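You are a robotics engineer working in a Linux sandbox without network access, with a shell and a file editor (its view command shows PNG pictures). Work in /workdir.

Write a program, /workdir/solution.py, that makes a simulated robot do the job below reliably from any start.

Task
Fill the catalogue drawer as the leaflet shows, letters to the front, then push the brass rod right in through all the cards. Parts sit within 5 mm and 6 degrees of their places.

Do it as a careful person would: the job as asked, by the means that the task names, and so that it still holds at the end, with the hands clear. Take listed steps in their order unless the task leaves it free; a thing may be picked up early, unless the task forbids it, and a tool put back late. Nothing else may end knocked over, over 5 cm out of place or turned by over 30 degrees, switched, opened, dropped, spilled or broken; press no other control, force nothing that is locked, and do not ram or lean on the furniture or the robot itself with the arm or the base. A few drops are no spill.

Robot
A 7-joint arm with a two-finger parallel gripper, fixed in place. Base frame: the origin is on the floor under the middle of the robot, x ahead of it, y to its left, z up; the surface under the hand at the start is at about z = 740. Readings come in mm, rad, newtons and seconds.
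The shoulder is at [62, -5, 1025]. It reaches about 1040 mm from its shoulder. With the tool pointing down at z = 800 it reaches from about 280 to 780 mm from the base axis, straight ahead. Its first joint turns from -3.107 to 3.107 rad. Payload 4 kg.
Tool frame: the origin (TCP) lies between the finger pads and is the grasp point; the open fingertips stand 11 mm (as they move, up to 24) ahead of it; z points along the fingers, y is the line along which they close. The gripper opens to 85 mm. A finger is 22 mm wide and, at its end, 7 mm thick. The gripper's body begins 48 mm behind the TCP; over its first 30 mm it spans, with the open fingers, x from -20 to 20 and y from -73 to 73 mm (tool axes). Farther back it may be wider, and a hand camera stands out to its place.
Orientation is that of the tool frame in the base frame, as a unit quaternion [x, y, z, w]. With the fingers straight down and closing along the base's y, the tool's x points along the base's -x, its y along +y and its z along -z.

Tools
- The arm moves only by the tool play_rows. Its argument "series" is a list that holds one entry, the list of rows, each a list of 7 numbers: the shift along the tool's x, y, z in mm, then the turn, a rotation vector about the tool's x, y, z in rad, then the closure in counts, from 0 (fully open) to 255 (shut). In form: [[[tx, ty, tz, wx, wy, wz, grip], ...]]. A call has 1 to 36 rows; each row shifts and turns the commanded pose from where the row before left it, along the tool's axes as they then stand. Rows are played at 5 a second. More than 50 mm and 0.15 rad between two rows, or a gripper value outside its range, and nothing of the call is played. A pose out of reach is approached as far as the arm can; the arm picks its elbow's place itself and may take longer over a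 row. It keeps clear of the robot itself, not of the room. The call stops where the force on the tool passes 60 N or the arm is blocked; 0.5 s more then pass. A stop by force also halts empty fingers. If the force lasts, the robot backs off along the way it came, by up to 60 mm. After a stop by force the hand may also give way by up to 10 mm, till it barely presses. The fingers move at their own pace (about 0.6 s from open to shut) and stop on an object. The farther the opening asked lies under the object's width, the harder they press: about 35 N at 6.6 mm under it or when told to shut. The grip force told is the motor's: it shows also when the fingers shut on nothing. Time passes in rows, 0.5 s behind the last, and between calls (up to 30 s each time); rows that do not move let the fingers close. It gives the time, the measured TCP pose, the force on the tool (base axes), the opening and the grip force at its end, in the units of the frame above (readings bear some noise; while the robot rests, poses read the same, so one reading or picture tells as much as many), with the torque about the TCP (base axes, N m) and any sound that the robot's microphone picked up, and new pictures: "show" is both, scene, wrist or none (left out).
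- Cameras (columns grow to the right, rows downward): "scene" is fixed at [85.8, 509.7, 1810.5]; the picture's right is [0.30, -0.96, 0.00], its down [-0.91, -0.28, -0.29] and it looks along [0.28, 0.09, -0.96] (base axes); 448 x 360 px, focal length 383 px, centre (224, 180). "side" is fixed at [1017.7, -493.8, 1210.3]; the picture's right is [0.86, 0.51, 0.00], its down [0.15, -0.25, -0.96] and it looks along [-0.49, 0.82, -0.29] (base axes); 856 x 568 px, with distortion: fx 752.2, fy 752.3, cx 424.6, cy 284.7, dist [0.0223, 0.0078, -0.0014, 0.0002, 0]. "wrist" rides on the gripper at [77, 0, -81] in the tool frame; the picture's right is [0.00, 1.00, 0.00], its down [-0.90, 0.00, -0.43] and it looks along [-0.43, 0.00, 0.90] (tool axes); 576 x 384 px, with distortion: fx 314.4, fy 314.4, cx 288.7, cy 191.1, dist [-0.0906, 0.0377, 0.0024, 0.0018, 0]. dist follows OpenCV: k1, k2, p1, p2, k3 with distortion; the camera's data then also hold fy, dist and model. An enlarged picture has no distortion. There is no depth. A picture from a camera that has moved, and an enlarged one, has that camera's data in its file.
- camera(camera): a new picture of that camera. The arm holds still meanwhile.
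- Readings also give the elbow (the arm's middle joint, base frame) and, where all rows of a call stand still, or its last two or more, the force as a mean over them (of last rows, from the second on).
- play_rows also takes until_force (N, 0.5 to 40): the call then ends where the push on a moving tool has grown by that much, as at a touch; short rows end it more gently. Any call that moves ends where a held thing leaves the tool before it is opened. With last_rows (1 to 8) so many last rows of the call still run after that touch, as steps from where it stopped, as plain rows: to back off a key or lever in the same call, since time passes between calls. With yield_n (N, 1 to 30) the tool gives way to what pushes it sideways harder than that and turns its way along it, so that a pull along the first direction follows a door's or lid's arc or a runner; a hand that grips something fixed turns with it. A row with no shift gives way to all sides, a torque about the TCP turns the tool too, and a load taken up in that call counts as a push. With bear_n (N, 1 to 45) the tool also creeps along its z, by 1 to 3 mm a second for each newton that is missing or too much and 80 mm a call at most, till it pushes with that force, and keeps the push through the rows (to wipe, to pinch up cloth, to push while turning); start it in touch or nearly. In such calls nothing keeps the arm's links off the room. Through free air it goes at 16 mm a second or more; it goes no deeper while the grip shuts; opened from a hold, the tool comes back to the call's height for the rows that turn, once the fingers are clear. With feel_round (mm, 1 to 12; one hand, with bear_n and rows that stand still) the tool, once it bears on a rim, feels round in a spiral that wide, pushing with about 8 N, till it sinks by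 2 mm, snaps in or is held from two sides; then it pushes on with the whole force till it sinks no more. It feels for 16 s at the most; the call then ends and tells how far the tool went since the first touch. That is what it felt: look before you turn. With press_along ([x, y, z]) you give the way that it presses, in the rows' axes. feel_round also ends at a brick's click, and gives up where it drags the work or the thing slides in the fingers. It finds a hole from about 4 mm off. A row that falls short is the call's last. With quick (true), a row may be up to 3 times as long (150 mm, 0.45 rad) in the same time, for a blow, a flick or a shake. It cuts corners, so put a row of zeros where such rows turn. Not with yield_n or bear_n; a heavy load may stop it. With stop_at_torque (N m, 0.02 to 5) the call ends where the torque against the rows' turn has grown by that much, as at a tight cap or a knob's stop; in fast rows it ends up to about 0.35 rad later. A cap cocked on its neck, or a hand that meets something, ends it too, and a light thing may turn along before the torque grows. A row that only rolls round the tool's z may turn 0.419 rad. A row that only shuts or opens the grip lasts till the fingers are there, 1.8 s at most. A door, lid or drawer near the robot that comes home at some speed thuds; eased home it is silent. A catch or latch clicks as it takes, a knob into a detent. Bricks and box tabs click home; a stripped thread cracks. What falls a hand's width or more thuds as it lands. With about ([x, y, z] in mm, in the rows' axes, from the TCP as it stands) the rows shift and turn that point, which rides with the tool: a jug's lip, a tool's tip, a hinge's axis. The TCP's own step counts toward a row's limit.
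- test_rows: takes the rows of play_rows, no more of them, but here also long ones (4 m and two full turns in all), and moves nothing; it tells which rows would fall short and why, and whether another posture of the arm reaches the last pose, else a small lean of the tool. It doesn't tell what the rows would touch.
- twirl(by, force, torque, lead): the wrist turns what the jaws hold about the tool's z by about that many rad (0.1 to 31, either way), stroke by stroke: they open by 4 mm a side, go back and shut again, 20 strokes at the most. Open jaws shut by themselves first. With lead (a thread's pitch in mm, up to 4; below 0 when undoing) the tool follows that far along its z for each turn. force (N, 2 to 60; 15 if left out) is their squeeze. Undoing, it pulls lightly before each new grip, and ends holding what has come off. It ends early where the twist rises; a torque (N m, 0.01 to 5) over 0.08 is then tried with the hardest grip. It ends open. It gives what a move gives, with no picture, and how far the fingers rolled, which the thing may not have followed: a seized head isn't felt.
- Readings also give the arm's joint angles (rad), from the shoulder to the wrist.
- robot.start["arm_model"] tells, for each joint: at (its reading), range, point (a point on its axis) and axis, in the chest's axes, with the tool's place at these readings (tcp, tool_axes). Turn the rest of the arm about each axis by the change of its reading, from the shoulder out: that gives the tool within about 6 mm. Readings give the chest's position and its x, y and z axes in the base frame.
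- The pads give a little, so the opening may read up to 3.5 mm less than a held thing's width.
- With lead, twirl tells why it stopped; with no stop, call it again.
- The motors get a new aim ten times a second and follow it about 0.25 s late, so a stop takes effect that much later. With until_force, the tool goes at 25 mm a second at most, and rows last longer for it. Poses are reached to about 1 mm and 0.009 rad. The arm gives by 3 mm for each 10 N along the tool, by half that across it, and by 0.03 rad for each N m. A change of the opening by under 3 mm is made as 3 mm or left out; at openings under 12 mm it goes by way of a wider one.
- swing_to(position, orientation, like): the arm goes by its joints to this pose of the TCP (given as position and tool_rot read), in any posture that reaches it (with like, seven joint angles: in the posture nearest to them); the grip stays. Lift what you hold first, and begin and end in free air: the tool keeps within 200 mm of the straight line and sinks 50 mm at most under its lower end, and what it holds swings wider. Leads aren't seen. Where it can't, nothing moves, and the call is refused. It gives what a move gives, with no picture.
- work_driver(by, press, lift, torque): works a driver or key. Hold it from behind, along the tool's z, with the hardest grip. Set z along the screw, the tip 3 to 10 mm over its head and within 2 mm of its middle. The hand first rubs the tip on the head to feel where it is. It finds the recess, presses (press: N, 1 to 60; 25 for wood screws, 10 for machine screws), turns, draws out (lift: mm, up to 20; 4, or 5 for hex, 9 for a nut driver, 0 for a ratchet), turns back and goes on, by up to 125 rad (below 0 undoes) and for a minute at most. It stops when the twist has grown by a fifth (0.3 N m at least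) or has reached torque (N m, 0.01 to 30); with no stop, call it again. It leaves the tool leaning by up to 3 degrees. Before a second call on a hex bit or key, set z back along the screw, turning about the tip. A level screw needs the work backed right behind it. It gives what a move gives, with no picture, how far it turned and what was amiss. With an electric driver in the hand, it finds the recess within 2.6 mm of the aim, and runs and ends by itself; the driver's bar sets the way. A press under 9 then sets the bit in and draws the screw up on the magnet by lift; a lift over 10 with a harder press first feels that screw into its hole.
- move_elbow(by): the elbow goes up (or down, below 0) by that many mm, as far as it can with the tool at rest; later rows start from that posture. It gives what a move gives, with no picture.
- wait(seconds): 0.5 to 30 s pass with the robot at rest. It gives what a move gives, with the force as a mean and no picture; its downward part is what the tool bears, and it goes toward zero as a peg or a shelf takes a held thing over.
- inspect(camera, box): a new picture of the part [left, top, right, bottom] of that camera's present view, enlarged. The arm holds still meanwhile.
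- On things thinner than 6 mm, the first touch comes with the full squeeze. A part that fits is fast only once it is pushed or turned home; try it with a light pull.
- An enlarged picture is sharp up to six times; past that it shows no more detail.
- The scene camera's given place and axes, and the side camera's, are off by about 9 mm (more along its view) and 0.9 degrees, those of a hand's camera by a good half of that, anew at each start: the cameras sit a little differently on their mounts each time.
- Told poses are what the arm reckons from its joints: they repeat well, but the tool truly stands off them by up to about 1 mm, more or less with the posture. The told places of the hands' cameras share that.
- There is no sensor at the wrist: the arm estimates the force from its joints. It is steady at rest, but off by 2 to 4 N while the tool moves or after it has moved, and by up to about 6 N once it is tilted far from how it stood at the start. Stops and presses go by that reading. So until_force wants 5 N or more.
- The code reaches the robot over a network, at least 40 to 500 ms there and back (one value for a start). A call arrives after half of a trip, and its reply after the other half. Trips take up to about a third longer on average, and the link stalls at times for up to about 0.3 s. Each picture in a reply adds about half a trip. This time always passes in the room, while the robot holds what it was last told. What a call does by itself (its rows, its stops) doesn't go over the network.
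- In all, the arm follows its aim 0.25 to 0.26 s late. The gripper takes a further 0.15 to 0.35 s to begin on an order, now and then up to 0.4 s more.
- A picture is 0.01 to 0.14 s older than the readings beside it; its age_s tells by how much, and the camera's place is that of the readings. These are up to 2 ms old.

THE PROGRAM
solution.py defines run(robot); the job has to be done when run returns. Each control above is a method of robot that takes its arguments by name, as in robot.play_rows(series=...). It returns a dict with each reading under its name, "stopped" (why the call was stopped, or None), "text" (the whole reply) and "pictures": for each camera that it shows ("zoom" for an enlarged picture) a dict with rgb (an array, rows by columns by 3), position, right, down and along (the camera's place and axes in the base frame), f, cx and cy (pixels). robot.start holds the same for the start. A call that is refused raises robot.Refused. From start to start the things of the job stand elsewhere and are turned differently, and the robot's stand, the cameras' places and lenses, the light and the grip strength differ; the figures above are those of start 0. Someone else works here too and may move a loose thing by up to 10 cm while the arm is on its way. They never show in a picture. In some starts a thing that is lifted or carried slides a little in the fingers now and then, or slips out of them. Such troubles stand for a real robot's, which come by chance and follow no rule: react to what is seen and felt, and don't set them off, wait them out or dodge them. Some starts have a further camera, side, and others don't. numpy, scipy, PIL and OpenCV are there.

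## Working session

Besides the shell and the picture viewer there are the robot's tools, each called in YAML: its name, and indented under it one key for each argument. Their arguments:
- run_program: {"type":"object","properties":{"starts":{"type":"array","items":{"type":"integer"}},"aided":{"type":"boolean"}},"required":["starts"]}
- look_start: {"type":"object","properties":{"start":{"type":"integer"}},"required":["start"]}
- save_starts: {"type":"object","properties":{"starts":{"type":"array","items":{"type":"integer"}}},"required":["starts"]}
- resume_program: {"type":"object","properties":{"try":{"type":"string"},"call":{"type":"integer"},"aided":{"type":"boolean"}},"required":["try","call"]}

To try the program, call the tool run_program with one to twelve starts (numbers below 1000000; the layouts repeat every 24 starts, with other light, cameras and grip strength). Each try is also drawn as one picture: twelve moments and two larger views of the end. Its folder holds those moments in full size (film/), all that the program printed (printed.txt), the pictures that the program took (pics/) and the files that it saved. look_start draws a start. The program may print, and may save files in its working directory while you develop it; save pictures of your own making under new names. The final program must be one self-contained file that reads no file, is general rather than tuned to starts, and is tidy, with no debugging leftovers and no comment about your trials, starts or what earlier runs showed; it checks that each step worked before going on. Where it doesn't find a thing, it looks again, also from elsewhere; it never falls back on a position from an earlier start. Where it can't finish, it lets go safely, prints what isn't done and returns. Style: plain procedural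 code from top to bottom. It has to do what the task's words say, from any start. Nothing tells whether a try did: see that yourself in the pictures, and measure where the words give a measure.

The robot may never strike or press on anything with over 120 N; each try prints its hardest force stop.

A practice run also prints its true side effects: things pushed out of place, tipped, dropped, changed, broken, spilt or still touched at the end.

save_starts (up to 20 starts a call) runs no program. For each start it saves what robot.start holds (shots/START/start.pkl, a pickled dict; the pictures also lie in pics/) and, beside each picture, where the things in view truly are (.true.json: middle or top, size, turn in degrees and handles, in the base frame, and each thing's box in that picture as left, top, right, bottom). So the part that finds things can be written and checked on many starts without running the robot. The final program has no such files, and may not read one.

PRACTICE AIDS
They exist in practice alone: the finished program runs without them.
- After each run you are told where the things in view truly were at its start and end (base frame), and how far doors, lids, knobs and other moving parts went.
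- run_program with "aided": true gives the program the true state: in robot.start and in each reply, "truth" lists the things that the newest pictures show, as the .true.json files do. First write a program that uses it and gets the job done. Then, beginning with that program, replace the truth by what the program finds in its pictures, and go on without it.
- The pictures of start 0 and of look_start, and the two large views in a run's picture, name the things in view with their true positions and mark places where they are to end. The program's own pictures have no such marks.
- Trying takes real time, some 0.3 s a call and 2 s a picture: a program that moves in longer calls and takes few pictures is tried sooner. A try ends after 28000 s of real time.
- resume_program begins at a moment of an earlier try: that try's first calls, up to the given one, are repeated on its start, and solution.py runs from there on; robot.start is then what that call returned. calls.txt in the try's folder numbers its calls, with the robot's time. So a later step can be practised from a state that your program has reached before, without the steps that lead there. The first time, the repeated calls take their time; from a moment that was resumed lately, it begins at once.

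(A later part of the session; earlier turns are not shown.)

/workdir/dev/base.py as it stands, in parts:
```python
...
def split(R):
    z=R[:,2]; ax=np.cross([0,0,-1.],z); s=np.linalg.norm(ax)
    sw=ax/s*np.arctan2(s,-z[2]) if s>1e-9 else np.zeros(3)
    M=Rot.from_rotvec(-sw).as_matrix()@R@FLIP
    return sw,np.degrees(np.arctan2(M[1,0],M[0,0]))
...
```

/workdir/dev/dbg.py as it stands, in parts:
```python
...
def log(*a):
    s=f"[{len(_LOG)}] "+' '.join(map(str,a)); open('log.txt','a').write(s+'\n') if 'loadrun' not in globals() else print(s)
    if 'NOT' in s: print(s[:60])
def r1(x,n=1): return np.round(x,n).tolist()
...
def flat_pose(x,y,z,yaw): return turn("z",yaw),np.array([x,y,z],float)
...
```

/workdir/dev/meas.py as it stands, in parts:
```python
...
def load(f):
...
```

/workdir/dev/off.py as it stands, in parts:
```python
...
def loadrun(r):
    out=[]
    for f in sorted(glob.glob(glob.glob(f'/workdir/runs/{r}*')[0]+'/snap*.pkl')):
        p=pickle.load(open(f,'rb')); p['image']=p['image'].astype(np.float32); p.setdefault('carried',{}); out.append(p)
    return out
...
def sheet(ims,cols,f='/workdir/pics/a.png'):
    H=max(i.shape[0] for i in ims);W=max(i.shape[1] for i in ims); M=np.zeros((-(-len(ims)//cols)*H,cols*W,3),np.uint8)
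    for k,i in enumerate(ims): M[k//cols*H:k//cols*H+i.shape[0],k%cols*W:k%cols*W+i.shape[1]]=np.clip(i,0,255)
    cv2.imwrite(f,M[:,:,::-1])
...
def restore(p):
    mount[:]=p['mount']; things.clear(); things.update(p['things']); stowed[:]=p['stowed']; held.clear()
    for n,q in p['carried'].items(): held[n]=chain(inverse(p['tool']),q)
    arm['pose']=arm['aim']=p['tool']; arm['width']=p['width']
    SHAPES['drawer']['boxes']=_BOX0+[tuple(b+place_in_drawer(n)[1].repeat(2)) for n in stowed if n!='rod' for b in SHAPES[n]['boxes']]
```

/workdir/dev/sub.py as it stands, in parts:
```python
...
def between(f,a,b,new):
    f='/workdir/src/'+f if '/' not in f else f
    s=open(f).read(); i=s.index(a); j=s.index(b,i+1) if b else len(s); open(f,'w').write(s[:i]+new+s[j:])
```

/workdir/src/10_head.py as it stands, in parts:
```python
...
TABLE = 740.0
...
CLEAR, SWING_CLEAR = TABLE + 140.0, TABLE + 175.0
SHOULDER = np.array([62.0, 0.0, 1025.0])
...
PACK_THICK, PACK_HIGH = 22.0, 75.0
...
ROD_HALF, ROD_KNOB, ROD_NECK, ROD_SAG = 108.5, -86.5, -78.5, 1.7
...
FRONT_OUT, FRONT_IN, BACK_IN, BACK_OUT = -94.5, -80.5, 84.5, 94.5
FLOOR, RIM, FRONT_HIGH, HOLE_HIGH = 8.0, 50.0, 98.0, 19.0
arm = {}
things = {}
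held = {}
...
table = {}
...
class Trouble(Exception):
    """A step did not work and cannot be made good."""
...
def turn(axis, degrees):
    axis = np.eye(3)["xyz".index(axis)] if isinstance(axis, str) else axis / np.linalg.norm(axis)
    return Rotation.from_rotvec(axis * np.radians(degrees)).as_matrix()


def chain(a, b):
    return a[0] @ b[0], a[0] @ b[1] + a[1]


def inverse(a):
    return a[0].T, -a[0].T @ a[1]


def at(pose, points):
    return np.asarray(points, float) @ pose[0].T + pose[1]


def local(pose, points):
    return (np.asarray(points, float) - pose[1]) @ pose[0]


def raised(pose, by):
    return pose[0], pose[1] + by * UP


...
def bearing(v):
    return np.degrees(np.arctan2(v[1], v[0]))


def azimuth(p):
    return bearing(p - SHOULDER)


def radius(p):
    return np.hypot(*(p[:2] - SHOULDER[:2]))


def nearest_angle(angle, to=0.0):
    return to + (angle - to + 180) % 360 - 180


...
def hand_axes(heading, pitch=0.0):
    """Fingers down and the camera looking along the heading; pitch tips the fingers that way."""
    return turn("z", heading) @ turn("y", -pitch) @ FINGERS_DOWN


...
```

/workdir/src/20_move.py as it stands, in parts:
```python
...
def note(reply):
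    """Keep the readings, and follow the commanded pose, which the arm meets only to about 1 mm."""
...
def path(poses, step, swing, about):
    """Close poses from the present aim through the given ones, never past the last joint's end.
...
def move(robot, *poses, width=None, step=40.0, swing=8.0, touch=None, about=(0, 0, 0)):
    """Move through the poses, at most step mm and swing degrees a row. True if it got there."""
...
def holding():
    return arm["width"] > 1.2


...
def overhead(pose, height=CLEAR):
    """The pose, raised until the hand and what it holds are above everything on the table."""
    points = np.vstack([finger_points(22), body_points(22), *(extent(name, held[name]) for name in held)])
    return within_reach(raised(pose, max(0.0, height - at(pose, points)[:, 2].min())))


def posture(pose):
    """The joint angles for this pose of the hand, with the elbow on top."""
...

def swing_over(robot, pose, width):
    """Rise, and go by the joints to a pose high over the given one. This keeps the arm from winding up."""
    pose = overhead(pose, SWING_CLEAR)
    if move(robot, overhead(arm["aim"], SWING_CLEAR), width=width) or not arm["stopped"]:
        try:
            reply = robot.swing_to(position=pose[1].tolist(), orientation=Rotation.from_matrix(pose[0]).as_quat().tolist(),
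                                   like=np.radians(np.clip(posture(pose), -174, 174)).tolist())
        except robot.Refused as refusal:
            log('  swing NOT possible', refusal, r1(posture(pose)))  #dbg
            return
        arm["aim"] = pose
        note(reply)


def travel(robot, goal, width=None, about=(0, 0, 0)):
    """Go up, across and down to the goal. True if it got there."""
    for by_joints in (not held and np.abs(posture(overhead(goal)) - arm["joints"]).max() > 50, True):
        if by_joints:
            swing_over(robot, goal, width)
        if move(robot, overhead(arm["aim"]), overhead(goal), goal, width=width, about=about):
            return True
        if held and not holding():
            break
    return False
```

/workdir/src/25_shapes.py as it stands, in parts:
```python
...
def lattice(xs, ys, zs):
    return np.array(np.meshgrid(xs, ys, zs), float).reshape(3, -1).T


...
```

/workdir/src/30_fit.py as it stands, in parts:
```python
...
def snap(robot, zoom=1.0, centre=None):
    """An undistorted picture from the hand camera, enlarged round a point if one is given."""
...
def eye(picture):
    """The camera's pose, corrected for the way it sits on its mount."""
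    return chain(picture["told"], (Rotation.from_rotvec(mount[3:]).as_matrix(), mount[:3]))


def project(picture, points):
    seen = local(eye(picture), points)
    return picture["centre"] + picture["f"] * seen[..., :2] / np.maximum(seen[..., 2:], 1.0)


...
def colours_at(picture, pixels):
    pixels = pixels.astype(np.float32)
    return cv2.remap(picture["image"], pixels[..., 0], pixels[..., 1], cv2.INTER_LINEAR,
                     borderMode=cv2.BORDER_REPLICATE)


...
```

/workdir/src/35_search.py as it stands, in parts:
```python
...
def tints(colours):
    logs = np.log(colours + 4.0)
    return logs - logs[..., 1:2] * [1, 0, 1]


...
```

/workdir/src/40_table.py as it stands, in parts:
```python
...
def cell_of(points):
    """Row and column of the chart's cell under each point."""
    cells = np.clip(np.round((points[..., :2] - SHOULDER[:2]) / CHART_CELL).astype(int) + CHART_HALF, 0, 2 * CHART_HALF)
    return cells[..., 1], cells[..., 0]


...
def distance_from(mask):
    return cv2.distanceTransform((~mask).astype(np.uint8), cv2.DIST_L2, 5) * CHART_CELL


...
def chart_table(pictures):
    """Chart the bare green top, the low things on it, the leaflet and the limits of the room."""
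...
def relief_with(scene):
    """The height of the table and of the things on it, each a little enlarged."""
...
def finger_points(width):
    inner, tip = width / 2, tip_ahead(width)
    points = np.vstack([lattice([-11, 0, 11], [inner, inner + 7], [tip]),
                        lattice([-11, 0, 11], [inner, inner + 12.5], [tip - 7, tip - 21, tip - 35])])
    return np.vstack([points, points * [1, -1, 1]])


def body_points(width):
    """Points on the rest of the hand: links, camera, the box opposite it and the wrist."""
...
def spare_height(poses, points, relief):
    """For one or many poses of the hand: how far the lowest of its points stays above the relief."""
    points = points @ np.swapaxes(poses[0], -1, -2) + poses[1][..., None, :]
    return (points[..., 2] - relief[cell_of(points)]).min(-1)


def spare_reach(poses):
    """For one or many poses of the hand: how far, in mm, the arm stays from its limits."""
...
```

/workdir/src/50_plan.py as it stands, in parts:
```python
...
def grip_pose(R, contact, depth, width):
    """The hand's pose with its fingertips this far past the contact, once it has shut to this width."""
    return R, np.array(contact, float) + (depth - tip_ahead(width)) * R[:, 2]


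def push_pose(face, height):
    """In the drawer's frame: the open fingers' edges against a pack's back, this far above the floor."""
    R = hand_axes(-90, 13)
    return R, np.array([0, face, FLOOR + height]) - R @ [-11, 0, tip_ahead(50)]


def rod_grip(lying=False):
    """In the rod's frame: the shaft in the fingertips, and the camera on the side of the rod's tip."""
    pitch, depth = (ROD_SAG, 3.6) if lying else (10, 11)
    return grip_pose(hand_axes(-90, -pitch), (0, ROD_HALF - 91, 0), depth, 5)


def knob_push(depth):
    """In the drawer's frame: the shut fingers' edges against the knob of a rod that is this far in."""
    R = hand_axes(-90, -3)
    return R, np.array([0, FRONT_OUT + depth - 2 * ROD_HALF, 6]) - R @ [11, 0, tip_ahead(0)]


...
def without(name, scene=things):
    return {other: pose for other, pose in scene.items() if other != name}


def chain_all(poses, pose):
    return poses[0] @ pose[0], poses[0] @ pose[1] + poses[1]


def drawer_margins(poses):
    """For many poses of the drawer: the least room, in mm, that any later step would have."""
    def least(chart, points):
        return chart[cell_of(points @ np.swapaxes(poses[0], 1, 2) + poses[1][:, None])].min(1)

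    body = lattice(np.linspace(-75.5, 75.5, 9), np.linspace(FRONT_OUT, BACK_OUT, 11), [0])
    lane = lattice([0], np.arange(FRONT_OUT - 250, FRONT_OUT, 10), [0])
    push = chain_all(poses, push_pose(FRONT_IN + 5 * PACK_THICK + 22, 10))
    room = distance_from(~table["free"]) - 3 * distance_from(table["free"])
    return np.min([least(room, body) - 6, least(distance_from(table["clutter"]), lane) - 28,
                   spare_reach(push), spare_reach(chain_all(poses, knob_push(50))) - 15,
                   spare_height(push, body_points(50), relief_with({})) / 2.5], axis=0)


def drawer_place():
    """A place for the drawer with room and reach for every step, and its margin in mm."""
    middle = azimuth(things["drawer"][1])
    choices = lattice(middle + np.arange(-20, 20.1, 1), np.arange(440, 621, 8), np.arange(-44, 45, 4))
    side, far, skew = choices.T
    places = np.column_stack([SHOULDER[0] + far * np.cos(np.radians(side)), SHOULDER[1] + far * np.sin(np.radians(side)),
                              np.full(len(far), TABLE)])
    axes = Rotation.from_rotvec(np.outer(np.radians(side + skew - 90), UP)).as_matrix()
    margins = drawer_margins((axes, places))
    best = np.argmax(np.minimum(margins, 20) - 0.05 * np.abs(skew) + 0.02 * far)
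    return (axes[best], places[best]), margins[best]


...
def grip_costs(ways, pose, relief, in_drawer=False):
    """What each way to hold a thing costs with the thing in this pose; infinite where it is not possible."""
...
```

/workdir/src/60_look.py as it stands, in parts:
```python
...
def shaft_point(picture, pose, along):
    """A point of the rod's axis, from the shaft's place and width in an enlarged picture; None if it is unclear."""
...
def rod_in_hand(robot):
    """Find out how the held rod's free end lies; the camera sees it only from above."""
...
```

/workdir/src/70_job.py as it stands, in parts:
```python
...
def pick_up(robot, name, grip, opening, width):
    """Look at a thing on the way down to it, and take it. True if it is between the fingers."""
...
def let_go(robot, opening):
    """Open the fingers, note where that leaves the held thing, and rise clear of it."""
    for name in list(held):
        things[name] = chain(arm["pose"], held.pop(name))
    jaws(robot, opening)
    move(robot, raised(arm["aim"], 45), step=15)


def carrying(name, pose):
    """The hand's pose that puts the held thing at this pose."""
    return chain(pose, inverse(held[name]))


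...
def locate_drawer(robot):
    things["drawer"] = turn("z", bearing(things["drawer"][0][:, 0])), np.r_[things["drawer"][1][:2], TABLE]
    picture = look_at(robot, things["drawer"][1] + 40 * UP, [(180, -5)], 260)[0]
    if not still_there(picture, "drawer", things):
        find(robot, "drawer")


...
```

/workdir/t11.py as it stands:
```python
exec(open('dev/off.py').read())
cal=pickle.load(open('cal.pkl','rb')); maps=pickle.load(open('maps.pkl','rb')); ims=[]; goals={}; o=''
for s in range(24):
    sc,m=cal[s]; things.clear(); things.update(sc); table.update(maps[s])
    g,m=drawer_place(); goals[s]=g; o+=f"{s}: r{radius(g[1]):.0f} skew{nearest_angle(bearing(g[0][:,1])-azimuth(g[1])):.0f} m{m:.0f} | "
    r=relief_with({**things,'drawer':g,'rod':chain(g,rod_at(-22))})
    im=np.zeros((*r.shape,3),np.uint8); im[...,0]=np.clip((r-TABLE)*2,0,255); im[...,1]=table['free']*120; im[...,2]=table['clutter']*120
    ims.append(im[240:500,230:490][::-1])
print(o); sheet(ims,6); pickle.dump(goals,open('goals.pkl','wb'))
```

```bash
cd /workdir && cat > dev/t19.py <<'E'
exec(open('dev/off.py').read())
ims=[]
for r,ks in (('023_start30',(74,75,76)),('023_start38',(78,79,80)),('023_start37',(79,80,81))):
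    P=loadrun(r)
    for k in ks:
        p=P[k-1]; print(r,k,p['by'],p['width']); ims.append(cv2.resize(p['image'],None,fx=.6,fy=.6))
sheet(ims,3)
E
python dev/t19.py
```

```text
023_start30 74 rod_in_hand 4.7
023_start30 75 rod_in_hand 4.7
023_start30 76 rod_in_hand 4.7
023_start38 78 rod_in_hand 4.4
023_start38 79 rod_in_hand 4.4
023_start38 80 rod_in_hand 4.4
023_start37 79 rod_in_hand 4.4
023_start37 80 rod_in_hand 4.4
023_start37 81 rod_in_hand 4.4
```

View /workdir/pics/a.png

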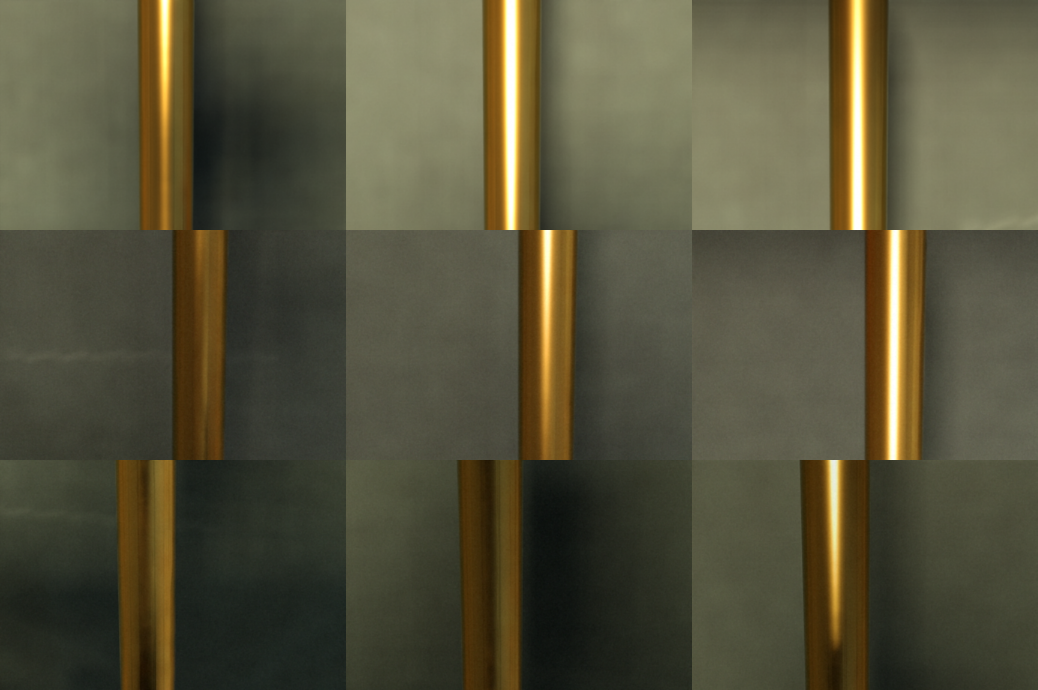

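```bash
cd /workdir
python - <<'E'
from dev.sub import *
between('src/60_look.py','def shaft_point','def rod_in_hand','''def shaft_point(picture, pose, along):
    """A point of the rod's axis, from the shaft's place and width in an enlarged picture; None if it is unclear."""
    across = np.arange(-6, 6.01, 0.03)
    strip = lattice(across, along + np.linspace(-1.5, 1.5, 25), [0]).reshape(25, -1, 3)
    pixels = project(picture, at(pose, strip))
    if pixels[..., 1].min() < 2 or pixels[..., 1].max() > len(picture["image"]) - 3:
        return None
    yellow = tints(colours_at(picture, pixels).mean(0)) @ [1, 0, -1]
    slope, across = yellow[4:] - yellow[:-4], across[2:-2]
    edges = []
    for way in (1, -1):
        rise, places = way * slope[::way], across[::way]
        first = np.argmax(rise > 0.12)
        peak = first + np.argmax(rise[first:first + 12])
        foot = np.flatnonzero(rise[:peak] < rise[peak] / 2)
        if not first or not len(foot):
            return None
        edges.append(np.interp(rise[peak] / 2, rise[foot[-1]:foot[-1] + 2], places[foot[-1]:foot[-1] + 2]))
    if not 3.6 < edges[1] - edges[0] < 7.5:
        return None
    origin = eye(picture)[1]
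    return origin + (at(pose, [np.mean(edges), along, 0]) - origin) * 5.11 / np.ptp(edges)


''')
E
cat dev/sub.py; sed -n '/def shaft_point/,$p' src/60_look.py | tail -30
cat > dev/t20.py <<'E'
exec(open('dev/off.py').read())
for d in sorted(glob.glob('runs/02*')):
    P=[pickle.load(open(f,'rb')) for f in sorted(glob.glob(d+'/snap*.pkl'))]
    P=[p for p in P if p.get('by')=='rod_in_hand']
    for i in range(0,len(P),3):
        pts=[]
        for p,mid in zip(P[i:i+3],(48,68,88)):
            p['image']=p['image'].astype(np.float32); restore(p); pose=p['carried']['rod']
            pts+=[shaft_point(p,pose,a) for a in mid+np.arange(-9,9.1,3)]
        pts=local(pose,np.reshape([q for q in pts if q is not None],(-1,3)))
        print(d[5:],r1(pts[:,2]))
E
python dev/t20.py
```

```text
def sub(f,a,b,n=1):
    f='/workdir/src/'+f if '/' not in f else f
    s=open(f).read(); assert s.count(a)==n,(f,a,s.count(a)); open(f,'w').write(s.replace(a,b))
def between(f,a,b,new):
    f='/workdir/src/'+f if '/' not in f else f
    s=open(f).read(); i=s.index(a); j=s.index(b,i+1) if b else len(s); open(f,'w').write(s[:i]+new+s[j:])
        rise, places = way * slope[::way], across[::way]
        first = np.argmax(rise > 0.12)
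        peak = first + np.argmax(rise[first:first + 12])
        foot = np.flatnonzero(rise[:peak] < rise[peak] / 2)
        if not first or not len(foot):
            return None
        edges.append(np.interp(rise[peak] / 2, rise[foot[-1]:foot[-1] + 2], places[foot[-1]:foot[-1] + 2]))
    if not 3.6 < edges[1] - edges[0] < 7.5:
        return None
    origin = eye(picture)[1]
    return origin + (at(pose, [np.mean(edges), along, 0]) - origin) * 5.11 / np.ptp(edges)


def rod_in_hand(robot):
    """Find out how the held rod's free end lies; the camera sees it only from above."""
    pose, points = chain(arm["pose"], held["rod"]), []
    for middle in (48, 68, 88):
        picture = snap(robot, 6, at(pose, [0, middle, 0]))
        points += [shaft_point(picture, pose, along) for along in middle + np.arange(-9, 9.1, 3)]
    points = local(pose, np.reshape([point for point in points if point is not None], (-1, 3)))
    log('  shaft', r1(points.T))  #dbg
    if len(points) < 8:
        return
    rise, height = theilslopes(points[:, 2], points[:, 1] - ROD_HALF, method="joint")[:2]
    drift, side = theilslopes(points[:, 0], points[:, 1] - ROD_HALF, method="joint")[:2]
    if abs(np.median(points[:, 2])) < 1.5:
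        rise = height = 0.0
    R = turn("z", -np.degrees(drift)) @ turn("x", np.degrees(rise))
    log('  rod tip', r1([side, height]), r1(np.degrees([drift, rise])))  #dbg
    held["rod"] = chain(held["rod"], (R, [side, ROD_HALF, height] - ROD_HALF * R[:, 1]))
020_start25 [1.2, 1.2, 1.0, 1.1, 1.2, 1.0, 1.3, 1.9, 1.5, 1.0, 1.2, 1.2, 1.2, 0.7, 0.7, 0.5, 0.4]
020_start27 [2.0, 2.2, 2.1, 1.9, 1.7, 1.5, 1.3, 1.3, 1.1, 0.8, 0.7, 0.7]
022_start29 [0.8, 0.7, 0.9, 0.6, 0.4, 0.5, 0.3, 0.3, 0.6, 0.2, 0.1, 0.4, 0.1, -0.6, -0.8, -0.9, -0.9, -1.0, -1.1, -1.4]
022_start31 [1.6, 1.8, 1.6, 1.6, 1.7, 1.6, 1.7, 1.9, 1.3, 1.6, 1.0, 0.9, 0.5, 0.4, 0.5, 0.4, 0.2, -0.1]
022_start32 [0.4, 0.9, 1.1, 1.2, 1.0, 0.9, 1.6, 1.6, 0.1, 0.1, -0.0, -0.3, -0.5, -0.8, -0.7, -0.4, -0.6, -0.6]
023_start30 [1.7, 1.9, 1.8, 1.4, 1.1, 0.4, 0.2, 0.2, 0.2, 0.0, -0.2, -0.4, -0.5, -0.5, -0.6]
023_start34 [-0.0, 0.6, -0.1, 0.5, 1.6, 2.3, 1.4, 1.4, 0.2, -0.5, -0.2, 0.2, -0.7, -0.6, -0.6, -0.2, -0.6]
023_start35 [0.1, -0.0, -0.1, -0.3, -0.3, -0.6, -0.7, -0.8, -0.8, -1.0, -1.3, -1.3, -1.3]
023_start36 [0.1, -0.0, 0.2, 0.1, -0.1, -0.3, -0.8, -1.0, -0.7, -0.6, -1.1, -1.3, -1.5, -1.4, -1.3, -1.2]
023_start37 [17.6, 17.8, 17.3, 17.3, 17.4, 17.2, 17.2, 17.4, 17.2, 17.4, 17.7, 17.8, 18.8, 18.9, 19.1, 19.4, 19.6]
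023_start37 [12.9, 12.4, 12.5, 12.6, 13.4, 13.8, 13.7, 13.6, 13.7, 13.6, 13.5, 13.9, 14.0, 14.9, 14.7, 15.1, 15.2, 15.2]
023_start38 [3.5, 3.8, 3.8, 4.3, 4.6, 5.1, 5.1, 5.2, 5.7, 5.8, 6.1, 6.3, 6.7, 6.9, 7.5, 7.6, 8.0]
```

```bash
cd /workdir && head -5 runs/023_start33/trace.txt; head -8 runs/023_start33/calls.txt | cut -c1-330; grep -n -i "refus" runs/023_start3[038]/calls.txt | cut -c1-420 | head -12
```

```text
0.0 sw 5 st 586 q [0.59, 0.46, -0.11, 1.3, 0.05, 1.38, 2.44] p [451.0, 303.0, 1031.0] w 85.3 F [0.0, 0.0, 0.0]  
1.3 sw 5 st 586 q [0.59, 0.46, -0.11, 1.3, 0.05, 1.38, 2.44] p [451.0, 303.0, 1031.0] w 85.3 F [-0.1, 0.1, 0.1]  
4.2 sw 7 st 529 q [0.98, 0.14, -0.61, 1.54, 0.08, 1.5, 2.7] p [84.0, 353.0, 1107.0] w 85.3 F [0.2, -0.1, -0.6]  
6.5 sw 3 st 529 q [0.51, 0.12, -0.25, 1.54, 0.03, 1.49, 2.76] p [322.0, 239.0, 1106.0] w 85.3 F [-1.2, -0.2, 0.1]  
7.4 sw 3 st 529 q [0.52, 0.12, -0.25, 1.55, 0.03, 1.49, 2.76] p [322.0, 239.0, 1106.0] w 85.3 F [-1.0, -0.3, 0.1]  
1 1.3 s play_rows
2 4.2 s play_rows
3 4.3 s inspect
4 6.5 s play_rows
5 6.5 s inspect
6 7.4 s play_rows
7 16.1 s swing_to
8 16.9 s play_rows
```

```bash
cd /workdir && ls runs/023_start33/ | grep -v snap | grep -v '^ov' ; ls runs/023_start33/film; python - <<'E'
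import cv2,glob,numpy as np
f=sorted(glob.glob('/workdir/runs/023_start33/film/*'))
ims=[cv2.imread(x) for x in (f[0],f[7],f[8],f[-1])]
print([i.shape for i in ims])
ims=[cv2.resize(i,None,fx=520/i.shape[1],fy=520/i.shape[1],interpolation=cv2.INTER_AREA) for i in ims]
cv2.imwrite('/workdir/pics/a.png',np.vstack([np.hstack(ims[:2]),np.hstack(ims[2:])]))
E
```

```text
calls.txt
film
film.png
log.txt
pics
printed.txt
solution.py
state_blue.pkl
state_follower.pkl
state_green.pkl
state_grey.pkl
state_pink.pkl
state_red.pkl
state_yellow.pkl
trace.txt
00_0s.png
01_28s.png
02_51s.png
03_103s.png
04_126s.png
05_159s.png
06_188s.png
07_237s.png
08_278s.png
09_348s.png
10_414s.png
11_501s.png
[(400, 640, 3), (400, 640, 3), (400, 640, 3), (400, 640, 3)]
```

View /workdir/pics/a.png

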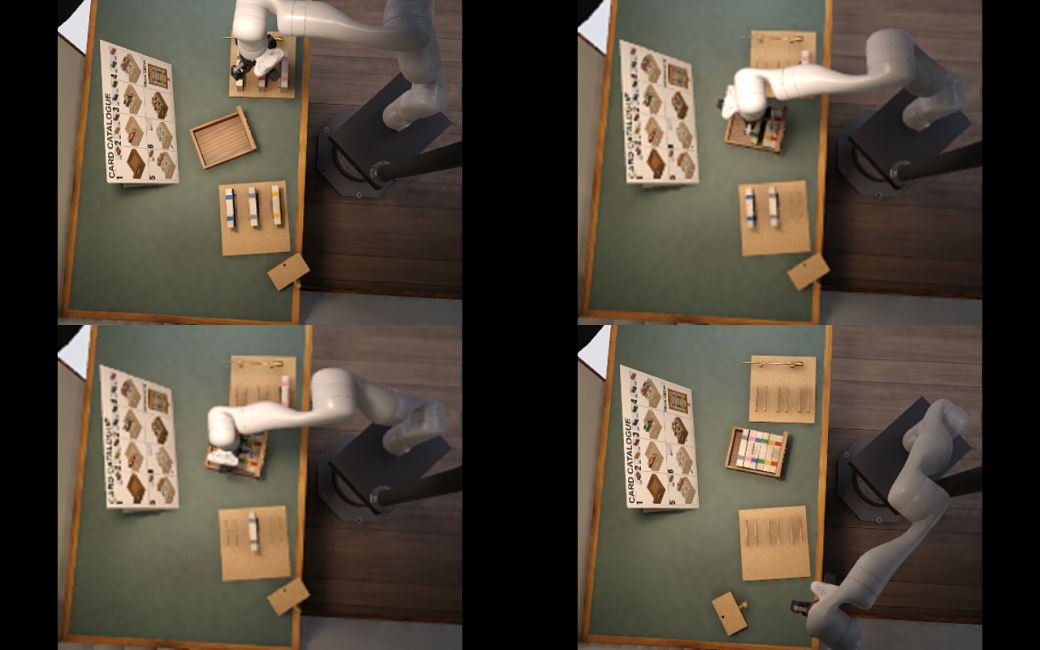

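```bash
cd /workdir && python - <<'E'
import pickle,numpy as np,cv2
ims=[]
for s in (9,0,3,14,17,21):
    st=pickle.load(open(f'shots/{s}/start.pkl','rb')); c=st['pictures']['scene']; print(s,np.round(c['position']),np.round(c['along'],2),np.round(c['right'],2),st['chest position'],c['rgb'].shape, [round(v) for v in st['arm_model']['joints'][0]['point']] if 'joints' in st['arm_model'] else '')
    im=c['rgb'].copy()
    def pr(P):
        d=np.array(P)-c['position']; return int(c['cx']+c['f']*(d@c['right'])/(d@c['along'])),int(c['cy']+c['f']*(d@c['down'])/(d@c['along']))
    for x,y in((0,0),(0,200),(200,0),(-100,200),(0,300)):
        cv2.line(im,pr((x,y,0)),pr((x,y,1300)),(0,255,255) if (x,y)==(0,200) else (255,0,0),1)
    ims.append(cv2.resize(im,(448,360)))
cv2.imwrite('pics/a.png',np.vstack([np.hstack(ims[:3]),np.hstack(ims[3:])])[:,:,::-1])
print(st['arm_model'] if len(str(st['arm_model']))<1500 else st['arm_model'].keys())
E
```

```text
9 [ 231.  269. 1836.] [ 0.05  0.18 -0.98] [ 0.97 -0.25  0.  ] [0.1, 0.1, 1024.7] (360, 448, 3) 
0 [  86.  510. 1810.] [ 0.28  0.09 -0.96] [ 0.3  -0.96  0.  ] [-0.1, 0.1, 1024.6] (360, 448, 3) 
3 [ 139.  500. 1766.] [ 0.15  0.02 -0.99] [ 0.14 -0.99  0.  ] [0.1, 0.1, 1024.7] (360, 448, 3) 
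14 [ 179.  252. 1807.] [ 0.2   0.24 -0.95] [ 0.76 -0.65  0.  ] [0.2, 0.3, 1025.0] (360, 448, 3) 
17 [ 175.  374. 1845.] [ 0.19  0.19 -0.96] [ 0.71 -0.71  0.  ] [0.1, -0.1, 1024.9] (360, 448, 3) 
21 [  36.   97. 2069.] [ 0.17  0.35 -0.92] [ 0.9  -0.44  0.  ] [-0.1, -0.1, 1024.8] (360, 448, 3) 
{'at': [0.95243, 0.27925, -0.06877, 1.46625, 0.01763, 1.39609, 2.11848], 'range': [[-3.05433, 3.05433], [-2.19911, 2.19911], [-3.05433, 3.05433], [0.03491, 2.53073], [-3.05433, 3.05433], [-2.04204, 2.04204], [-3.05433, 3.05433]], 'point': [[60.0, 0.0, -128.4], [64.4, -3.1, 0.0], [103.2, 40.4, 202.2], [131.4, 91.0, 404.6], [233.0, 269.5, 368.6], [287.3, 358.6, 350.3], [287.0, 358.9, 182.8]], 'axis': [[0.0, 0.0, 1.0], [-0.8149, 0.5796, 0.0], [-0.1597, -0.2246, -0.9613], [-0.8512, 0.5245, 0.0189], [-0.5138, -0.8402, 0.1732], [-0.853, 0.522, 0.0016], [0.0011, -0.0013, 1.0]], 'slides': [False, False, False, False, False, False, False], 'tcp': [286.8, 359.1, 40.8], 'tool_axes': [[-1.0, 0.0015, 0.0011], [0.0015, 1.0, 0.0013], [-0.0011, 0.0013, -1.0]]}
```

View /workdir/pics/a.png

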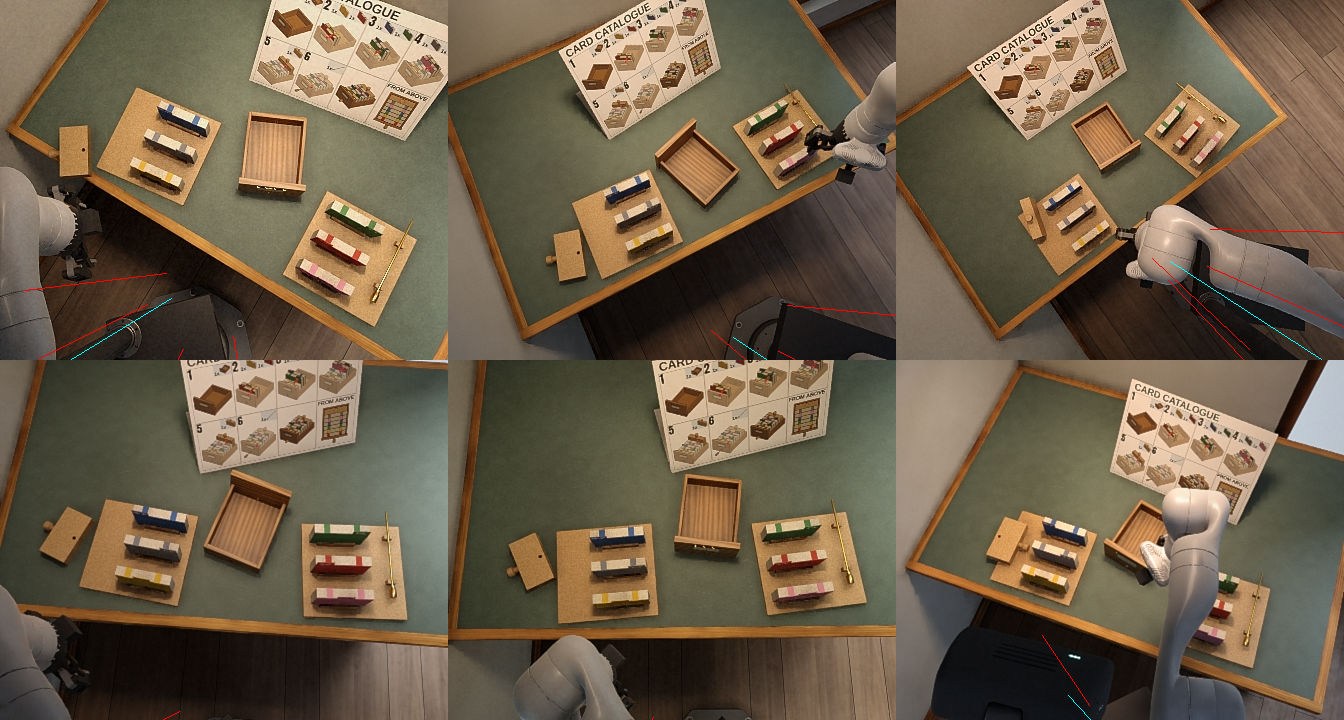

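```bash
cd /workdir && cat dev/t11.py; cat dev/t15.py | head -30; ls *.pkl dev/*.pkl 2>/dev/null; nproc; free -g | head -2
```

```text
exec(open('dev/off.py').read())
for r in ('020_start25','020_start27'):
  P=loadrun(r)
  k=[i for i,p in enumerate(P) if p['by']=='start_rod'][0]
  for Q in (P[k-8:k-5],P[k-5:k-2]):
    restore(Q[0]); print([(round(float(w),2),r1(p[1],0)) for w,p in candidates(Q,'rod',things,True)[:3]])
cal.pkl
goals.pkl
m6.pkl
maps.pkl
2
               total        used        free      shared  buff/cache   available
Mem:               3           0           3           0           0           3cat: dev/t11.py: No such file or directory
```

```bash
cd /workdir && python - <<'E'
from dev.sub import *
between('50_plan.py','def drawer_grip','def place_in_drawer','''def drawer_plans(goal, heading):
    """The ways to carry the drawer to the goal by a side wall, as (cost, grip, route), with the hand at this heading."""
    start, bare = things["drawer"], relief_with(without("drawer"))
    choices = lattice(range(-30, 31, 10), [-67.5, 67.5], [-35, -15, 10, 35])
    poses = [grip_pose(hand_axes(heading, pitch), (x, y, RIM), 30, 8) for pitch, x, y in choices]
    R, p = (np.array(part) for part in zip(*poses))
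    ways = (R, p), np.full(len(p), 35), np.full(len(p), 8), np.abs(choices[:, 2] + 15) / 25
    rolls = [nearest_angle(bearing(pose[0][:, 0]) + heading - azimuth(pose[1]) - 180) for pose in (start, goal)]
    swing = rolls[1] - rolls[0] + azimuth(goal[1]) - azimuth(start[1])
    costs = np.abs(rolls).sum() / 60 + sum(grip_costs(ways, pose, (relief_with({**things, "drawer": pose}), bare))
                                           for pose in (start, goal))
    body = lattice(np.linspace(-78, 78, 14), np.linspace(FRONT_OUT - 3, BACK_OUT + 3, 17), [0])
    inward = -turn("z", azimuth(goal[1]))[:, 0]
    for pivot in (point + drawn * inward for point in np.linspace(start[1], goal[1], 7) for drawn in (0, 40, 80)):
        route = ([(start[0], point) for point in np.linspace(start[1], pivot, 6)]
                 + [(turn("z", angle) @ start[0], pivot) for angle in np.linspace(0, swing, 25)]
                 + [(goal[0], point) for point in np.linspace(pivot, goal[1], 6)])
        heights = np.array([bare[cell_of(at(pose, body))] for pose in route]) - TABLE
        route = [raised(pose, min(heights.max() + 10, 125)) for pose in route]
        reach = np.min([spare_reach((pose[0] @ R, at(pose, p))) for pose in route], axis=0)
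        total = np.where(reach > 6, costs, np.inf) + (heights.max() + heights.mean()) / 30
        yield total.min() + np.linalg.norm(pivot - goal[1]) / 500, poses[np.argmin(total)], route


def drawer_plan(goal):
    """A grip and a route that bring the drawer to the goal or, failing that, part of the way."""
    R, p = things["drawer"]
    swing = nearest_angle(bearing(goal[0][:, 0]) - bearing(R[:, 0]))
    for step in (goal, (turn("z", swing / 2) @ R, goal[1]), (R, goal[1]), (R, (p + goal[1]) / 2)):
        cost, grip, route = min((plan for heading in (-90, 90) for plan in drawer_plans(step, heading)),
                                key=lambda plan: plan[0])
        if np.isfinite(cost):
            log('drawer plan', r1(cost), step is goal, r1(grip[1]), r1(grip[0][:, 2]), 'lift', r1(route[0][1][2] - TABLE))  #dbg
            return grip, route
    raise Trouble("the drawer stands where the hand cannot take it")


''')
between('70_job.py','        grip, (pivot, lift) = drawer_grip','        locate_drawer(robot)\n    raise','''        grip, route = drawer_plan(goal)
        if pick_up(robot, "drawer", grip, 35, 8):
            lift = route[0][1][2] - TABLE
            if move(robot, raised(arm["aim"], lift), *(carrying("drawer", pose) for pose in route[5::6]),
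                    carrying("drawer", route[-1]), step=15, swing=5, about=held["drawer"][1]):
                move(robot, raised(arm["aim"], 20 - lift), step=15, touch=12)
            move(robot, raised(arm["aim"], TABLE - at(arm["aim"], held["drawer"][1])[2]), step=5, touch=12)
            let_go(robot, 35)
''')
E
cat > dev/t21.py <<'E'
exec(open('dev/off.py').read())
import time
P=loadrun('023_start24'); restore(P[12]); table['bearing']=45; chart_table(P[:8])
print(r1(things['drawer'][1]),bearing(things['drawer'][0][:,0]))
goal,m=drawer_place(); print(r1(goal[1]),bearing(goal[0][:,0]),m)
t=time.time(); drawer_plan(goal); print(time.time()-t)
things['drawer']=flat_pose(445,537,TABLE,-124); drawer_plan(goal)
rng=np.random.default_rng(0)
for k in range(14):
    things['drawer']=flat_pose(*(P[12]['things']['drawer'][1][:2]+rng.uniform(-70,70,2)),TABLE,rng.uniform(0,360))
    print(r1(radius(things['drawer'][1]),0),end=' ')
    try: drawer_plan(goal)
    except Trouble as e: print(e)
E
python dev/t21.py
```

```text
[443.4, 554.5, 740.0] 153.7395334657399
[441.5, 443.9, 740.0] -44.52352172331788 -0.40000009536743164
[0] drawer plan 5.0 True [-67.5, -15.0, 44.3] [0.0, 0.0, -1.0] lift 42.0
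0.12967348098754883
[0] drawer plan 6.3 False [67.5, -15.0, 44.3] [0.0, 0.0, -1.0] lift 113.0
658.0 [0] drawer plan 2.7 True [-67.5, -15.0, 44.3] [0.0, 0.0, -1.0] lift 42.0
676.0 [0] drawer plan 4.1 False [67.5, -15.0, 44.3] [0.0, 0.0, -1.0] lift 113.0
708.0 [0] drawer plan 7.5 True [-67.5, 8.1, 44.7] [0.0, -0.3, -0.9] lift 42.0
744.0 [0] drawer plan 2.6 True [-67.5, -15.0, 44.3] [0.0, 0.0, -1.0] lift 42.0
652.0 [0] drawer plan 5.7 True [-67.5, -35.0, 44.3] [0.0, 0.0, -1.0] lift 97.0
692.0 [0] drawer plan 8.4 True [-67.5, -16.9, 44.7] [0.0, -0.3, -0.9] lift 113.0
648.0 [0] drawer plan 2.5 True [-67.5, -15.0, 44.3] [0.0, 0.0, -1.0] lift 42.0
665.0 [0] drawer plan 6.5 False [67.5, -15.0, 44.3] [0.0, 0.0, -1.0] lift 113.0
669.0 [0] drawer plan 2.4 True [-67.5, -15.0, 44.3] [0.0, 0.0, -1.0] lift 42.0
734.0 [0] drawer plan 6.3 False [67.5, -15.0, 44.3] [0.0, 0.0, -1.0] lift 113.0
676.0 [0] drawer plan 3.2 True [-67.5, -15.0, 44.3] [0.0, 0.0, -1.0] lift 42.0
694.0 [0] drawer plan 4.3 True [-67.5, -15.0, 44.3] [0.0, 0.0, -1.0] lift 42.0
718.0 [0] drawer plan 3.3 True [-67.5, -34.0, 44.4] [-0.0, 0.2, -1.0] lift 42.0
670.0 [0] drawer plan 4.3 True [-67.5, -15.0, 44.3] [0.0, 0.0, -1.0] lift 42.0
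```

```bash
cd /workdir && cat > dev/t21.py <<'E'
exec(open('dev/off.py').read())
P=loadrun('023_start24'); restore(P[12]); table['bearing']=45; chart_table(P[:8])
goal,m=drawer_place()
things['drawer']=flat_pose(445,537,TABLE,-124)
bare=relief_with(without('drawer'))
for pose in (things['drawer'],goal):
  rel_=relief_with({**things,'drawer':pose})
  for heading in (-90,90):
    for x in (-67.5,67.5):
        out=[]
        for y in (-35,-15,10,35):
            h=chain(pose,grip_pose(hand_axes(heading,0),(x,y,RIM),30,8))
            out.append((round(float(spare_reach(h))),round(float(spare_height(h,finger_points(34),bare))),round(float(spare_height(h,body_points(35),rel_)))))
        print(heading,x,out)
r=relief_with({**things,'drawer':goal}); im=np.clip((r-TABLE)*2,0,255).astype(np.uint8)
im=cv2.resize(im[250:520,230:520][::-1],None,fx=2.5,fy=2.5,interpolation=cv2.INTER_NEAREST); cv2.imwrite('pics/a.png',im)
E
python dev/t21.py
```

```text
-90 -67.5 [(-8, 21, 15), (-8, 21, 15), (-9, 21, 15), (-10, 21, 15)]
-90 67.5 [(126, 21, 15), (126, 21, 15), (126, 21, 15), (124, 21, 15)]
90 -67.5 [(-8, 21, 14), (-8, 21, 14), (-9, 21, 14), (-10, 21, 15)]
90 67.5 [(126, 21, 14), (126, 21, 14), (126, 21, 14), (124, 21, 15)]
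-90 -67.5 [(160, 21, 15), (140, 21, 15), (116, 21, 15), (91, 21, 15)]
-90 67.5 [(169, -11, -22), (150, -11, -22), (125, -11, -38), (100, -11, -22)]
90 -67.5 [(160, 21, 14), (140, 21, 14), (116, 21, 14), (91, 21, 15)]
90 67.5 [(169, -11, -22), (150, -11, -22), (125, -11, -38), (100, -11, -22)]
```

View /workdir/pics/a.png

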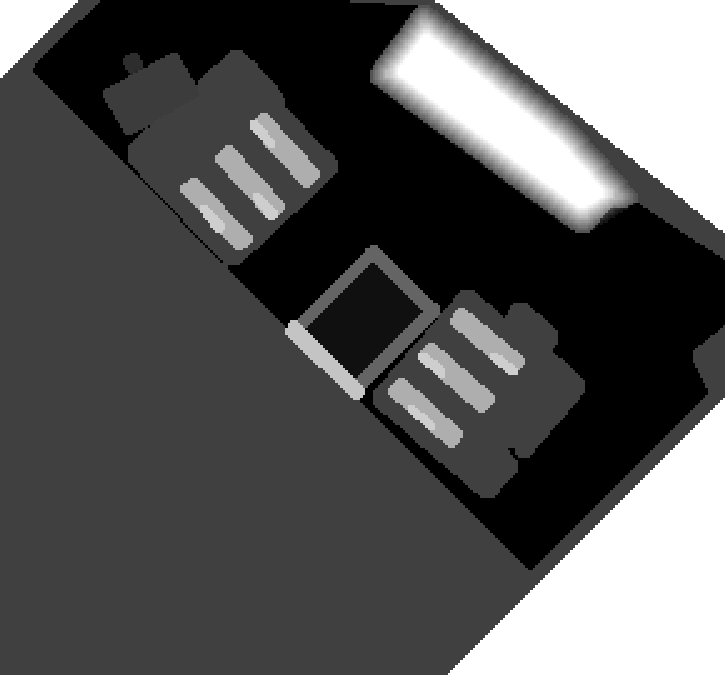

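```bash
cd /workdir && python - <<'E'
from dev.sub import *
between('50_plan.py','def drawer_margins','def drawer_place','''def footprint(margin=0.0):
    """Points that cover the drawer's underside."""
    return lattice(np.linspace(-75.5 - margin, 75.5 + margin, 14), np.linspace(FRONT_OUT - margin, BACK_OUT + margin, 17), [0])


def drawer_margins(poses):
    """For many poses of the drawer: about the least room, in mm, that any later step would have."""
    def least(chart, points):
        return chart[cell_of(points @ np.swapaxes(poses[0], 1, 2) + poses[1][:, None])].min(1)

    lane = lattice([0], np.arange(FRONT_OUT - 250, FRONT_OUT, 10), [0])
    push = chain_all(poses, push_pose(FRONT_IN + 5 * PACK_THICK + 22, 10))
    room, aside = distance_from(~table["free"]) - 3 * distance_from(table["free"]), distance_from(table["clutter"])
    margins = np.array([least(room, footprint()), least(aside, footprint()) - 20, least(aside, lane) - 28,
                        spare_reach(push), spare_reach(chain_all(poses, knob_push(50))) - 15,
                        spare_height(push, body_points(50), relief_with({})) / 2.5])
    return -4 * np.logaddexp.reduce(-margins / 4)


''')
sub('50_plan.py','''    body = lattice(np.linspace(-78, 78, 14), np.linspace(FRONT_OUT - 3, BACK_OUT + 3, 17), [0])
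''','')
sub('50_plan.py','bare[cell_of(at(pose, body))] for pose in route','bare[cell_of(at(pose, footprint(3)))] for pose in route')
between('50_plan.py','    for step in (goal, (turn','        cost, grip, route','''    steps = [(turn("z", turned * swing) @ R, p + gone * (goal[1] - p))
             for gone in (1, 0.7, 0.4) for turned in (1, 0.5, 0)]
    for step in [goal] + [step for step in steps if table["free"][cell_of(at(step, footprint(4)))].all()]:
''')
E
cat > dev/mkstates.py <<'E'
exec(open('dev/off.py').read())
out={}
for d in sorted(glob.glob('runs/02[0-3]*')):
    if not os.path.exists(d+'/snap013.pkl'): continue
    s=int(d.split('start')[1]); P=loadrun(d[5:])[:14]; k=[i for i,p in enumerate(P) if p['by']=='pick_up'][0]
    restore(P[k]); table.clear(); chart_table(P[:8]); out[s%24]=dict(things=dict(things),table={k:(v.astype(np.float16) if k=='relief' else v) for k,v in table.items()})
pickle.dump(out,open('stock.pkl','wb')); print(sorted(out))
E
python dev/mkstates.py
cat > dev/t21.py <<'E'
exec(open('dev/off.py').read())
rng=np.random.default_rng(0); log=lambda *a:print('T' if a[2] else 'part',end=' ')
for s,S in sorted(pickle.load(open('stock.pkl','rb')).items()):
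    things.clear(); things.update(S['things']); table.update(S['table']); table['relief']=table['relief'].astype(np.float32); d0=things['drawer']
    goal,m=drawer_place(); print(s,r1(m),r1(radius(goal[1]),0),r1(nearest_angle(bearing(goal[0][:,1])-azimuth(goal[1])),0),r1(distance_from(table['clutter'])[cell_of(at(goal,footprint()))].min(),0),end=': ')
    drawer_plan(goal); n=0
    for k in range(200):
        things['drawer']=flat_pose(*(d0[1][:2]+rng.uniform(-70,70,2)),TABLE,rng.uniform(0,360))
        if not table['free'][cell_of(at(things['drawer'],footprint()))].all(): continue
        try: drawer_plan(goal)
        except Trouble as e: print('FAIL',r1(radius(things['drawer'][1]),0),end=' ')
        n+=1
        if n>8: break
    print()
E
python dev/t21.py
```

```text
[0, 1, 2, 3, 4, 5, 6, 7, 8, 9, 10, 11, 12, 13, 14]
0 -0.9 584.0 -8.0 39.0: T T T T T T T T T T 
1 15.4 568.0 -12.0 42.0: T T T T T T T T T T 
2 20.0 560.0 -16.0 54.0: T T T T T T T T T T 
3 19.8 560.0 -16.0 50.0: T T T T T T T T T T 
4 20.1 560.0 -16.0 59.0: T T T T T T T T T T 
5 20.2 560.0 -20.0 46.0: T T T T T T T T T T 
6 18.8 496.0 -32.0 42.0: T T T T T T T T T T 
7 18.8 560.0 16.0 44.0: T T T T T T T T T T 
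8 20.6 560.0 -20.0 50.0: T T T T T T T T T T 
9 20.1 560.0 -16.0 64.0: T T T T T T T T T T 
10 19.5 560.0 -16.0 47.0: T T T T T T T T T T 
11 17.0 568.0 -16.0 48.0: T T T T T T T T T T 
12 19.0 560.0 -16.0 45.0: T T T T T T T T T T 
13 19.8 560.0 -16.0 50.0: T T T T T T T T T T 
14 17.7 568.0 -20.0 45.0: T T T T T T T T T T 
```

```bash
cd /workdir && python - <<'E'
from dev.sub import *
between('70_job.py','            lift = route[0][1][2] - TABLE','            let_go(robot, 35)','''            lift = route[0][1][2] - TABLE
            if move(robot, raised(arm["aim"], lift), *(carrying("drawer", pose) for pose in route),
                    step=15, swing=5, about=held["drawer"][1]):
                move(robot, raised(arm["aim"], min(0, 25 - lift)), step=15, touch=12)
            if holding():
                move(robot, raised(arm["aim"], TABLE - at(arm["aim"], held["drawer"][1])[2]), step=5, touch=12)
''')
# rod: width seen aslant
sub('60_look.py','''    origin = eye(picture)[1]
    return origin + (at(pose, [np.mean(edges), along, 0]) - origin) * 5.11 / np.ptp(edges)
''','''    origin = eye(picture)[1]
    sight = at(pose, [np.mean(edges), along, 0]) - origin
    apparent = 5.08 + 0.2 * abs(sight @ pose[0][:, 1]) / np.linalg.norm(sight)
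    return origin + sight * apparent / np.ptp(edges)
''')
between('60_look.py','def rod_in_hand',None,'''def rod_in_hand(robot):
    """Find out how the held rod's free end lies, from above. True if it can be led into the hole like that."""
    pose, points = chain(arm["pose"], held["rod"]), []
    for middle in (48, 68, 88):
        picture = snap(robot, 6, at(pose, [0, middle, 0]))
        points += [shaft_point(picture, pose, along) for along in middle + np.arange(-9, 9.1, 3)]
    points = local(pose, np.reshape([point for point in points if point is not None], (-1, 3)))
    log('  shaft', r1(points.T))  #dbg
    if len(points) < 8:
        return False
    rise, height = theilslopes(points[:, 2], points[:, 1] - ROD_HALF, method="joint")[:2]
    drift, side = theilslopes(points[:, 0], points[:, 1] - ROD_HALF, method="joint")[:2]
    if abs(np.median(points[:, 2])) < 1.5:
        rise = height = 0.0
    R = turn("z", -np.degrees(drift)) @ turn("x", np.degrees(rise))
    log('  rod tip', r1([side, height]), r1(np.degrees([drift, rise])))  #dbg
    held["rod"] = chain(held["rod"], (R, [side, ROD_HALF, height] - ROD_HALF * R[:, 1]))
    return -0.2 < held["rod"][0][2, 1] < 0.35
''')
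between('20_move.py','def swing_over','def travel','''def swing_over(robot, pose, width):
    """Rise, and go by the joints to a pose high over the given one, or near it. This keeps the arm from winding up."""
    pose = overhead(pose, SWING_CLEAR)
    if not move(robot, overhead(arm["aim"], SWING_CLEAR), width=width) and arm["stopped"]:
        return
    for share in (0, 0.2, 0.4, 0.7):
        about = turn("z", share * (table["bearing"] - posture(pose)[0]))
        R, p = about @ pose[0], SHOULDER + about @ (pose[1] - SHOULDER)
        try:
            reply = robot.swing_to(position=p.tolist(), orientation=Rotation.from_matrix(R).as_quat().tolist(),
                                   like=np.radians(np.clip(posture((R, p)), -174, 174)).tolist())
        except robot.Refused as refusal:
            log('  swing not possible', share, refusal, r1(posture((R, p))))  #dbg
            continue
        arm["aim"] = R, p
        note(reply)
        return


''')
E
python - <<'E'
exec(open('/workdir/dev/off.py').read())
h=inverse(rod_grip()); print(h[0][2,1], h[0][:,1]); h=inverse(rod_grip(True)); print(h[0][2,1])
E
```

```text
0.17364817766693033 [9.84807753e-01 2.22044605e-16 1.73648178e-01]
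0.02966624408511076
```

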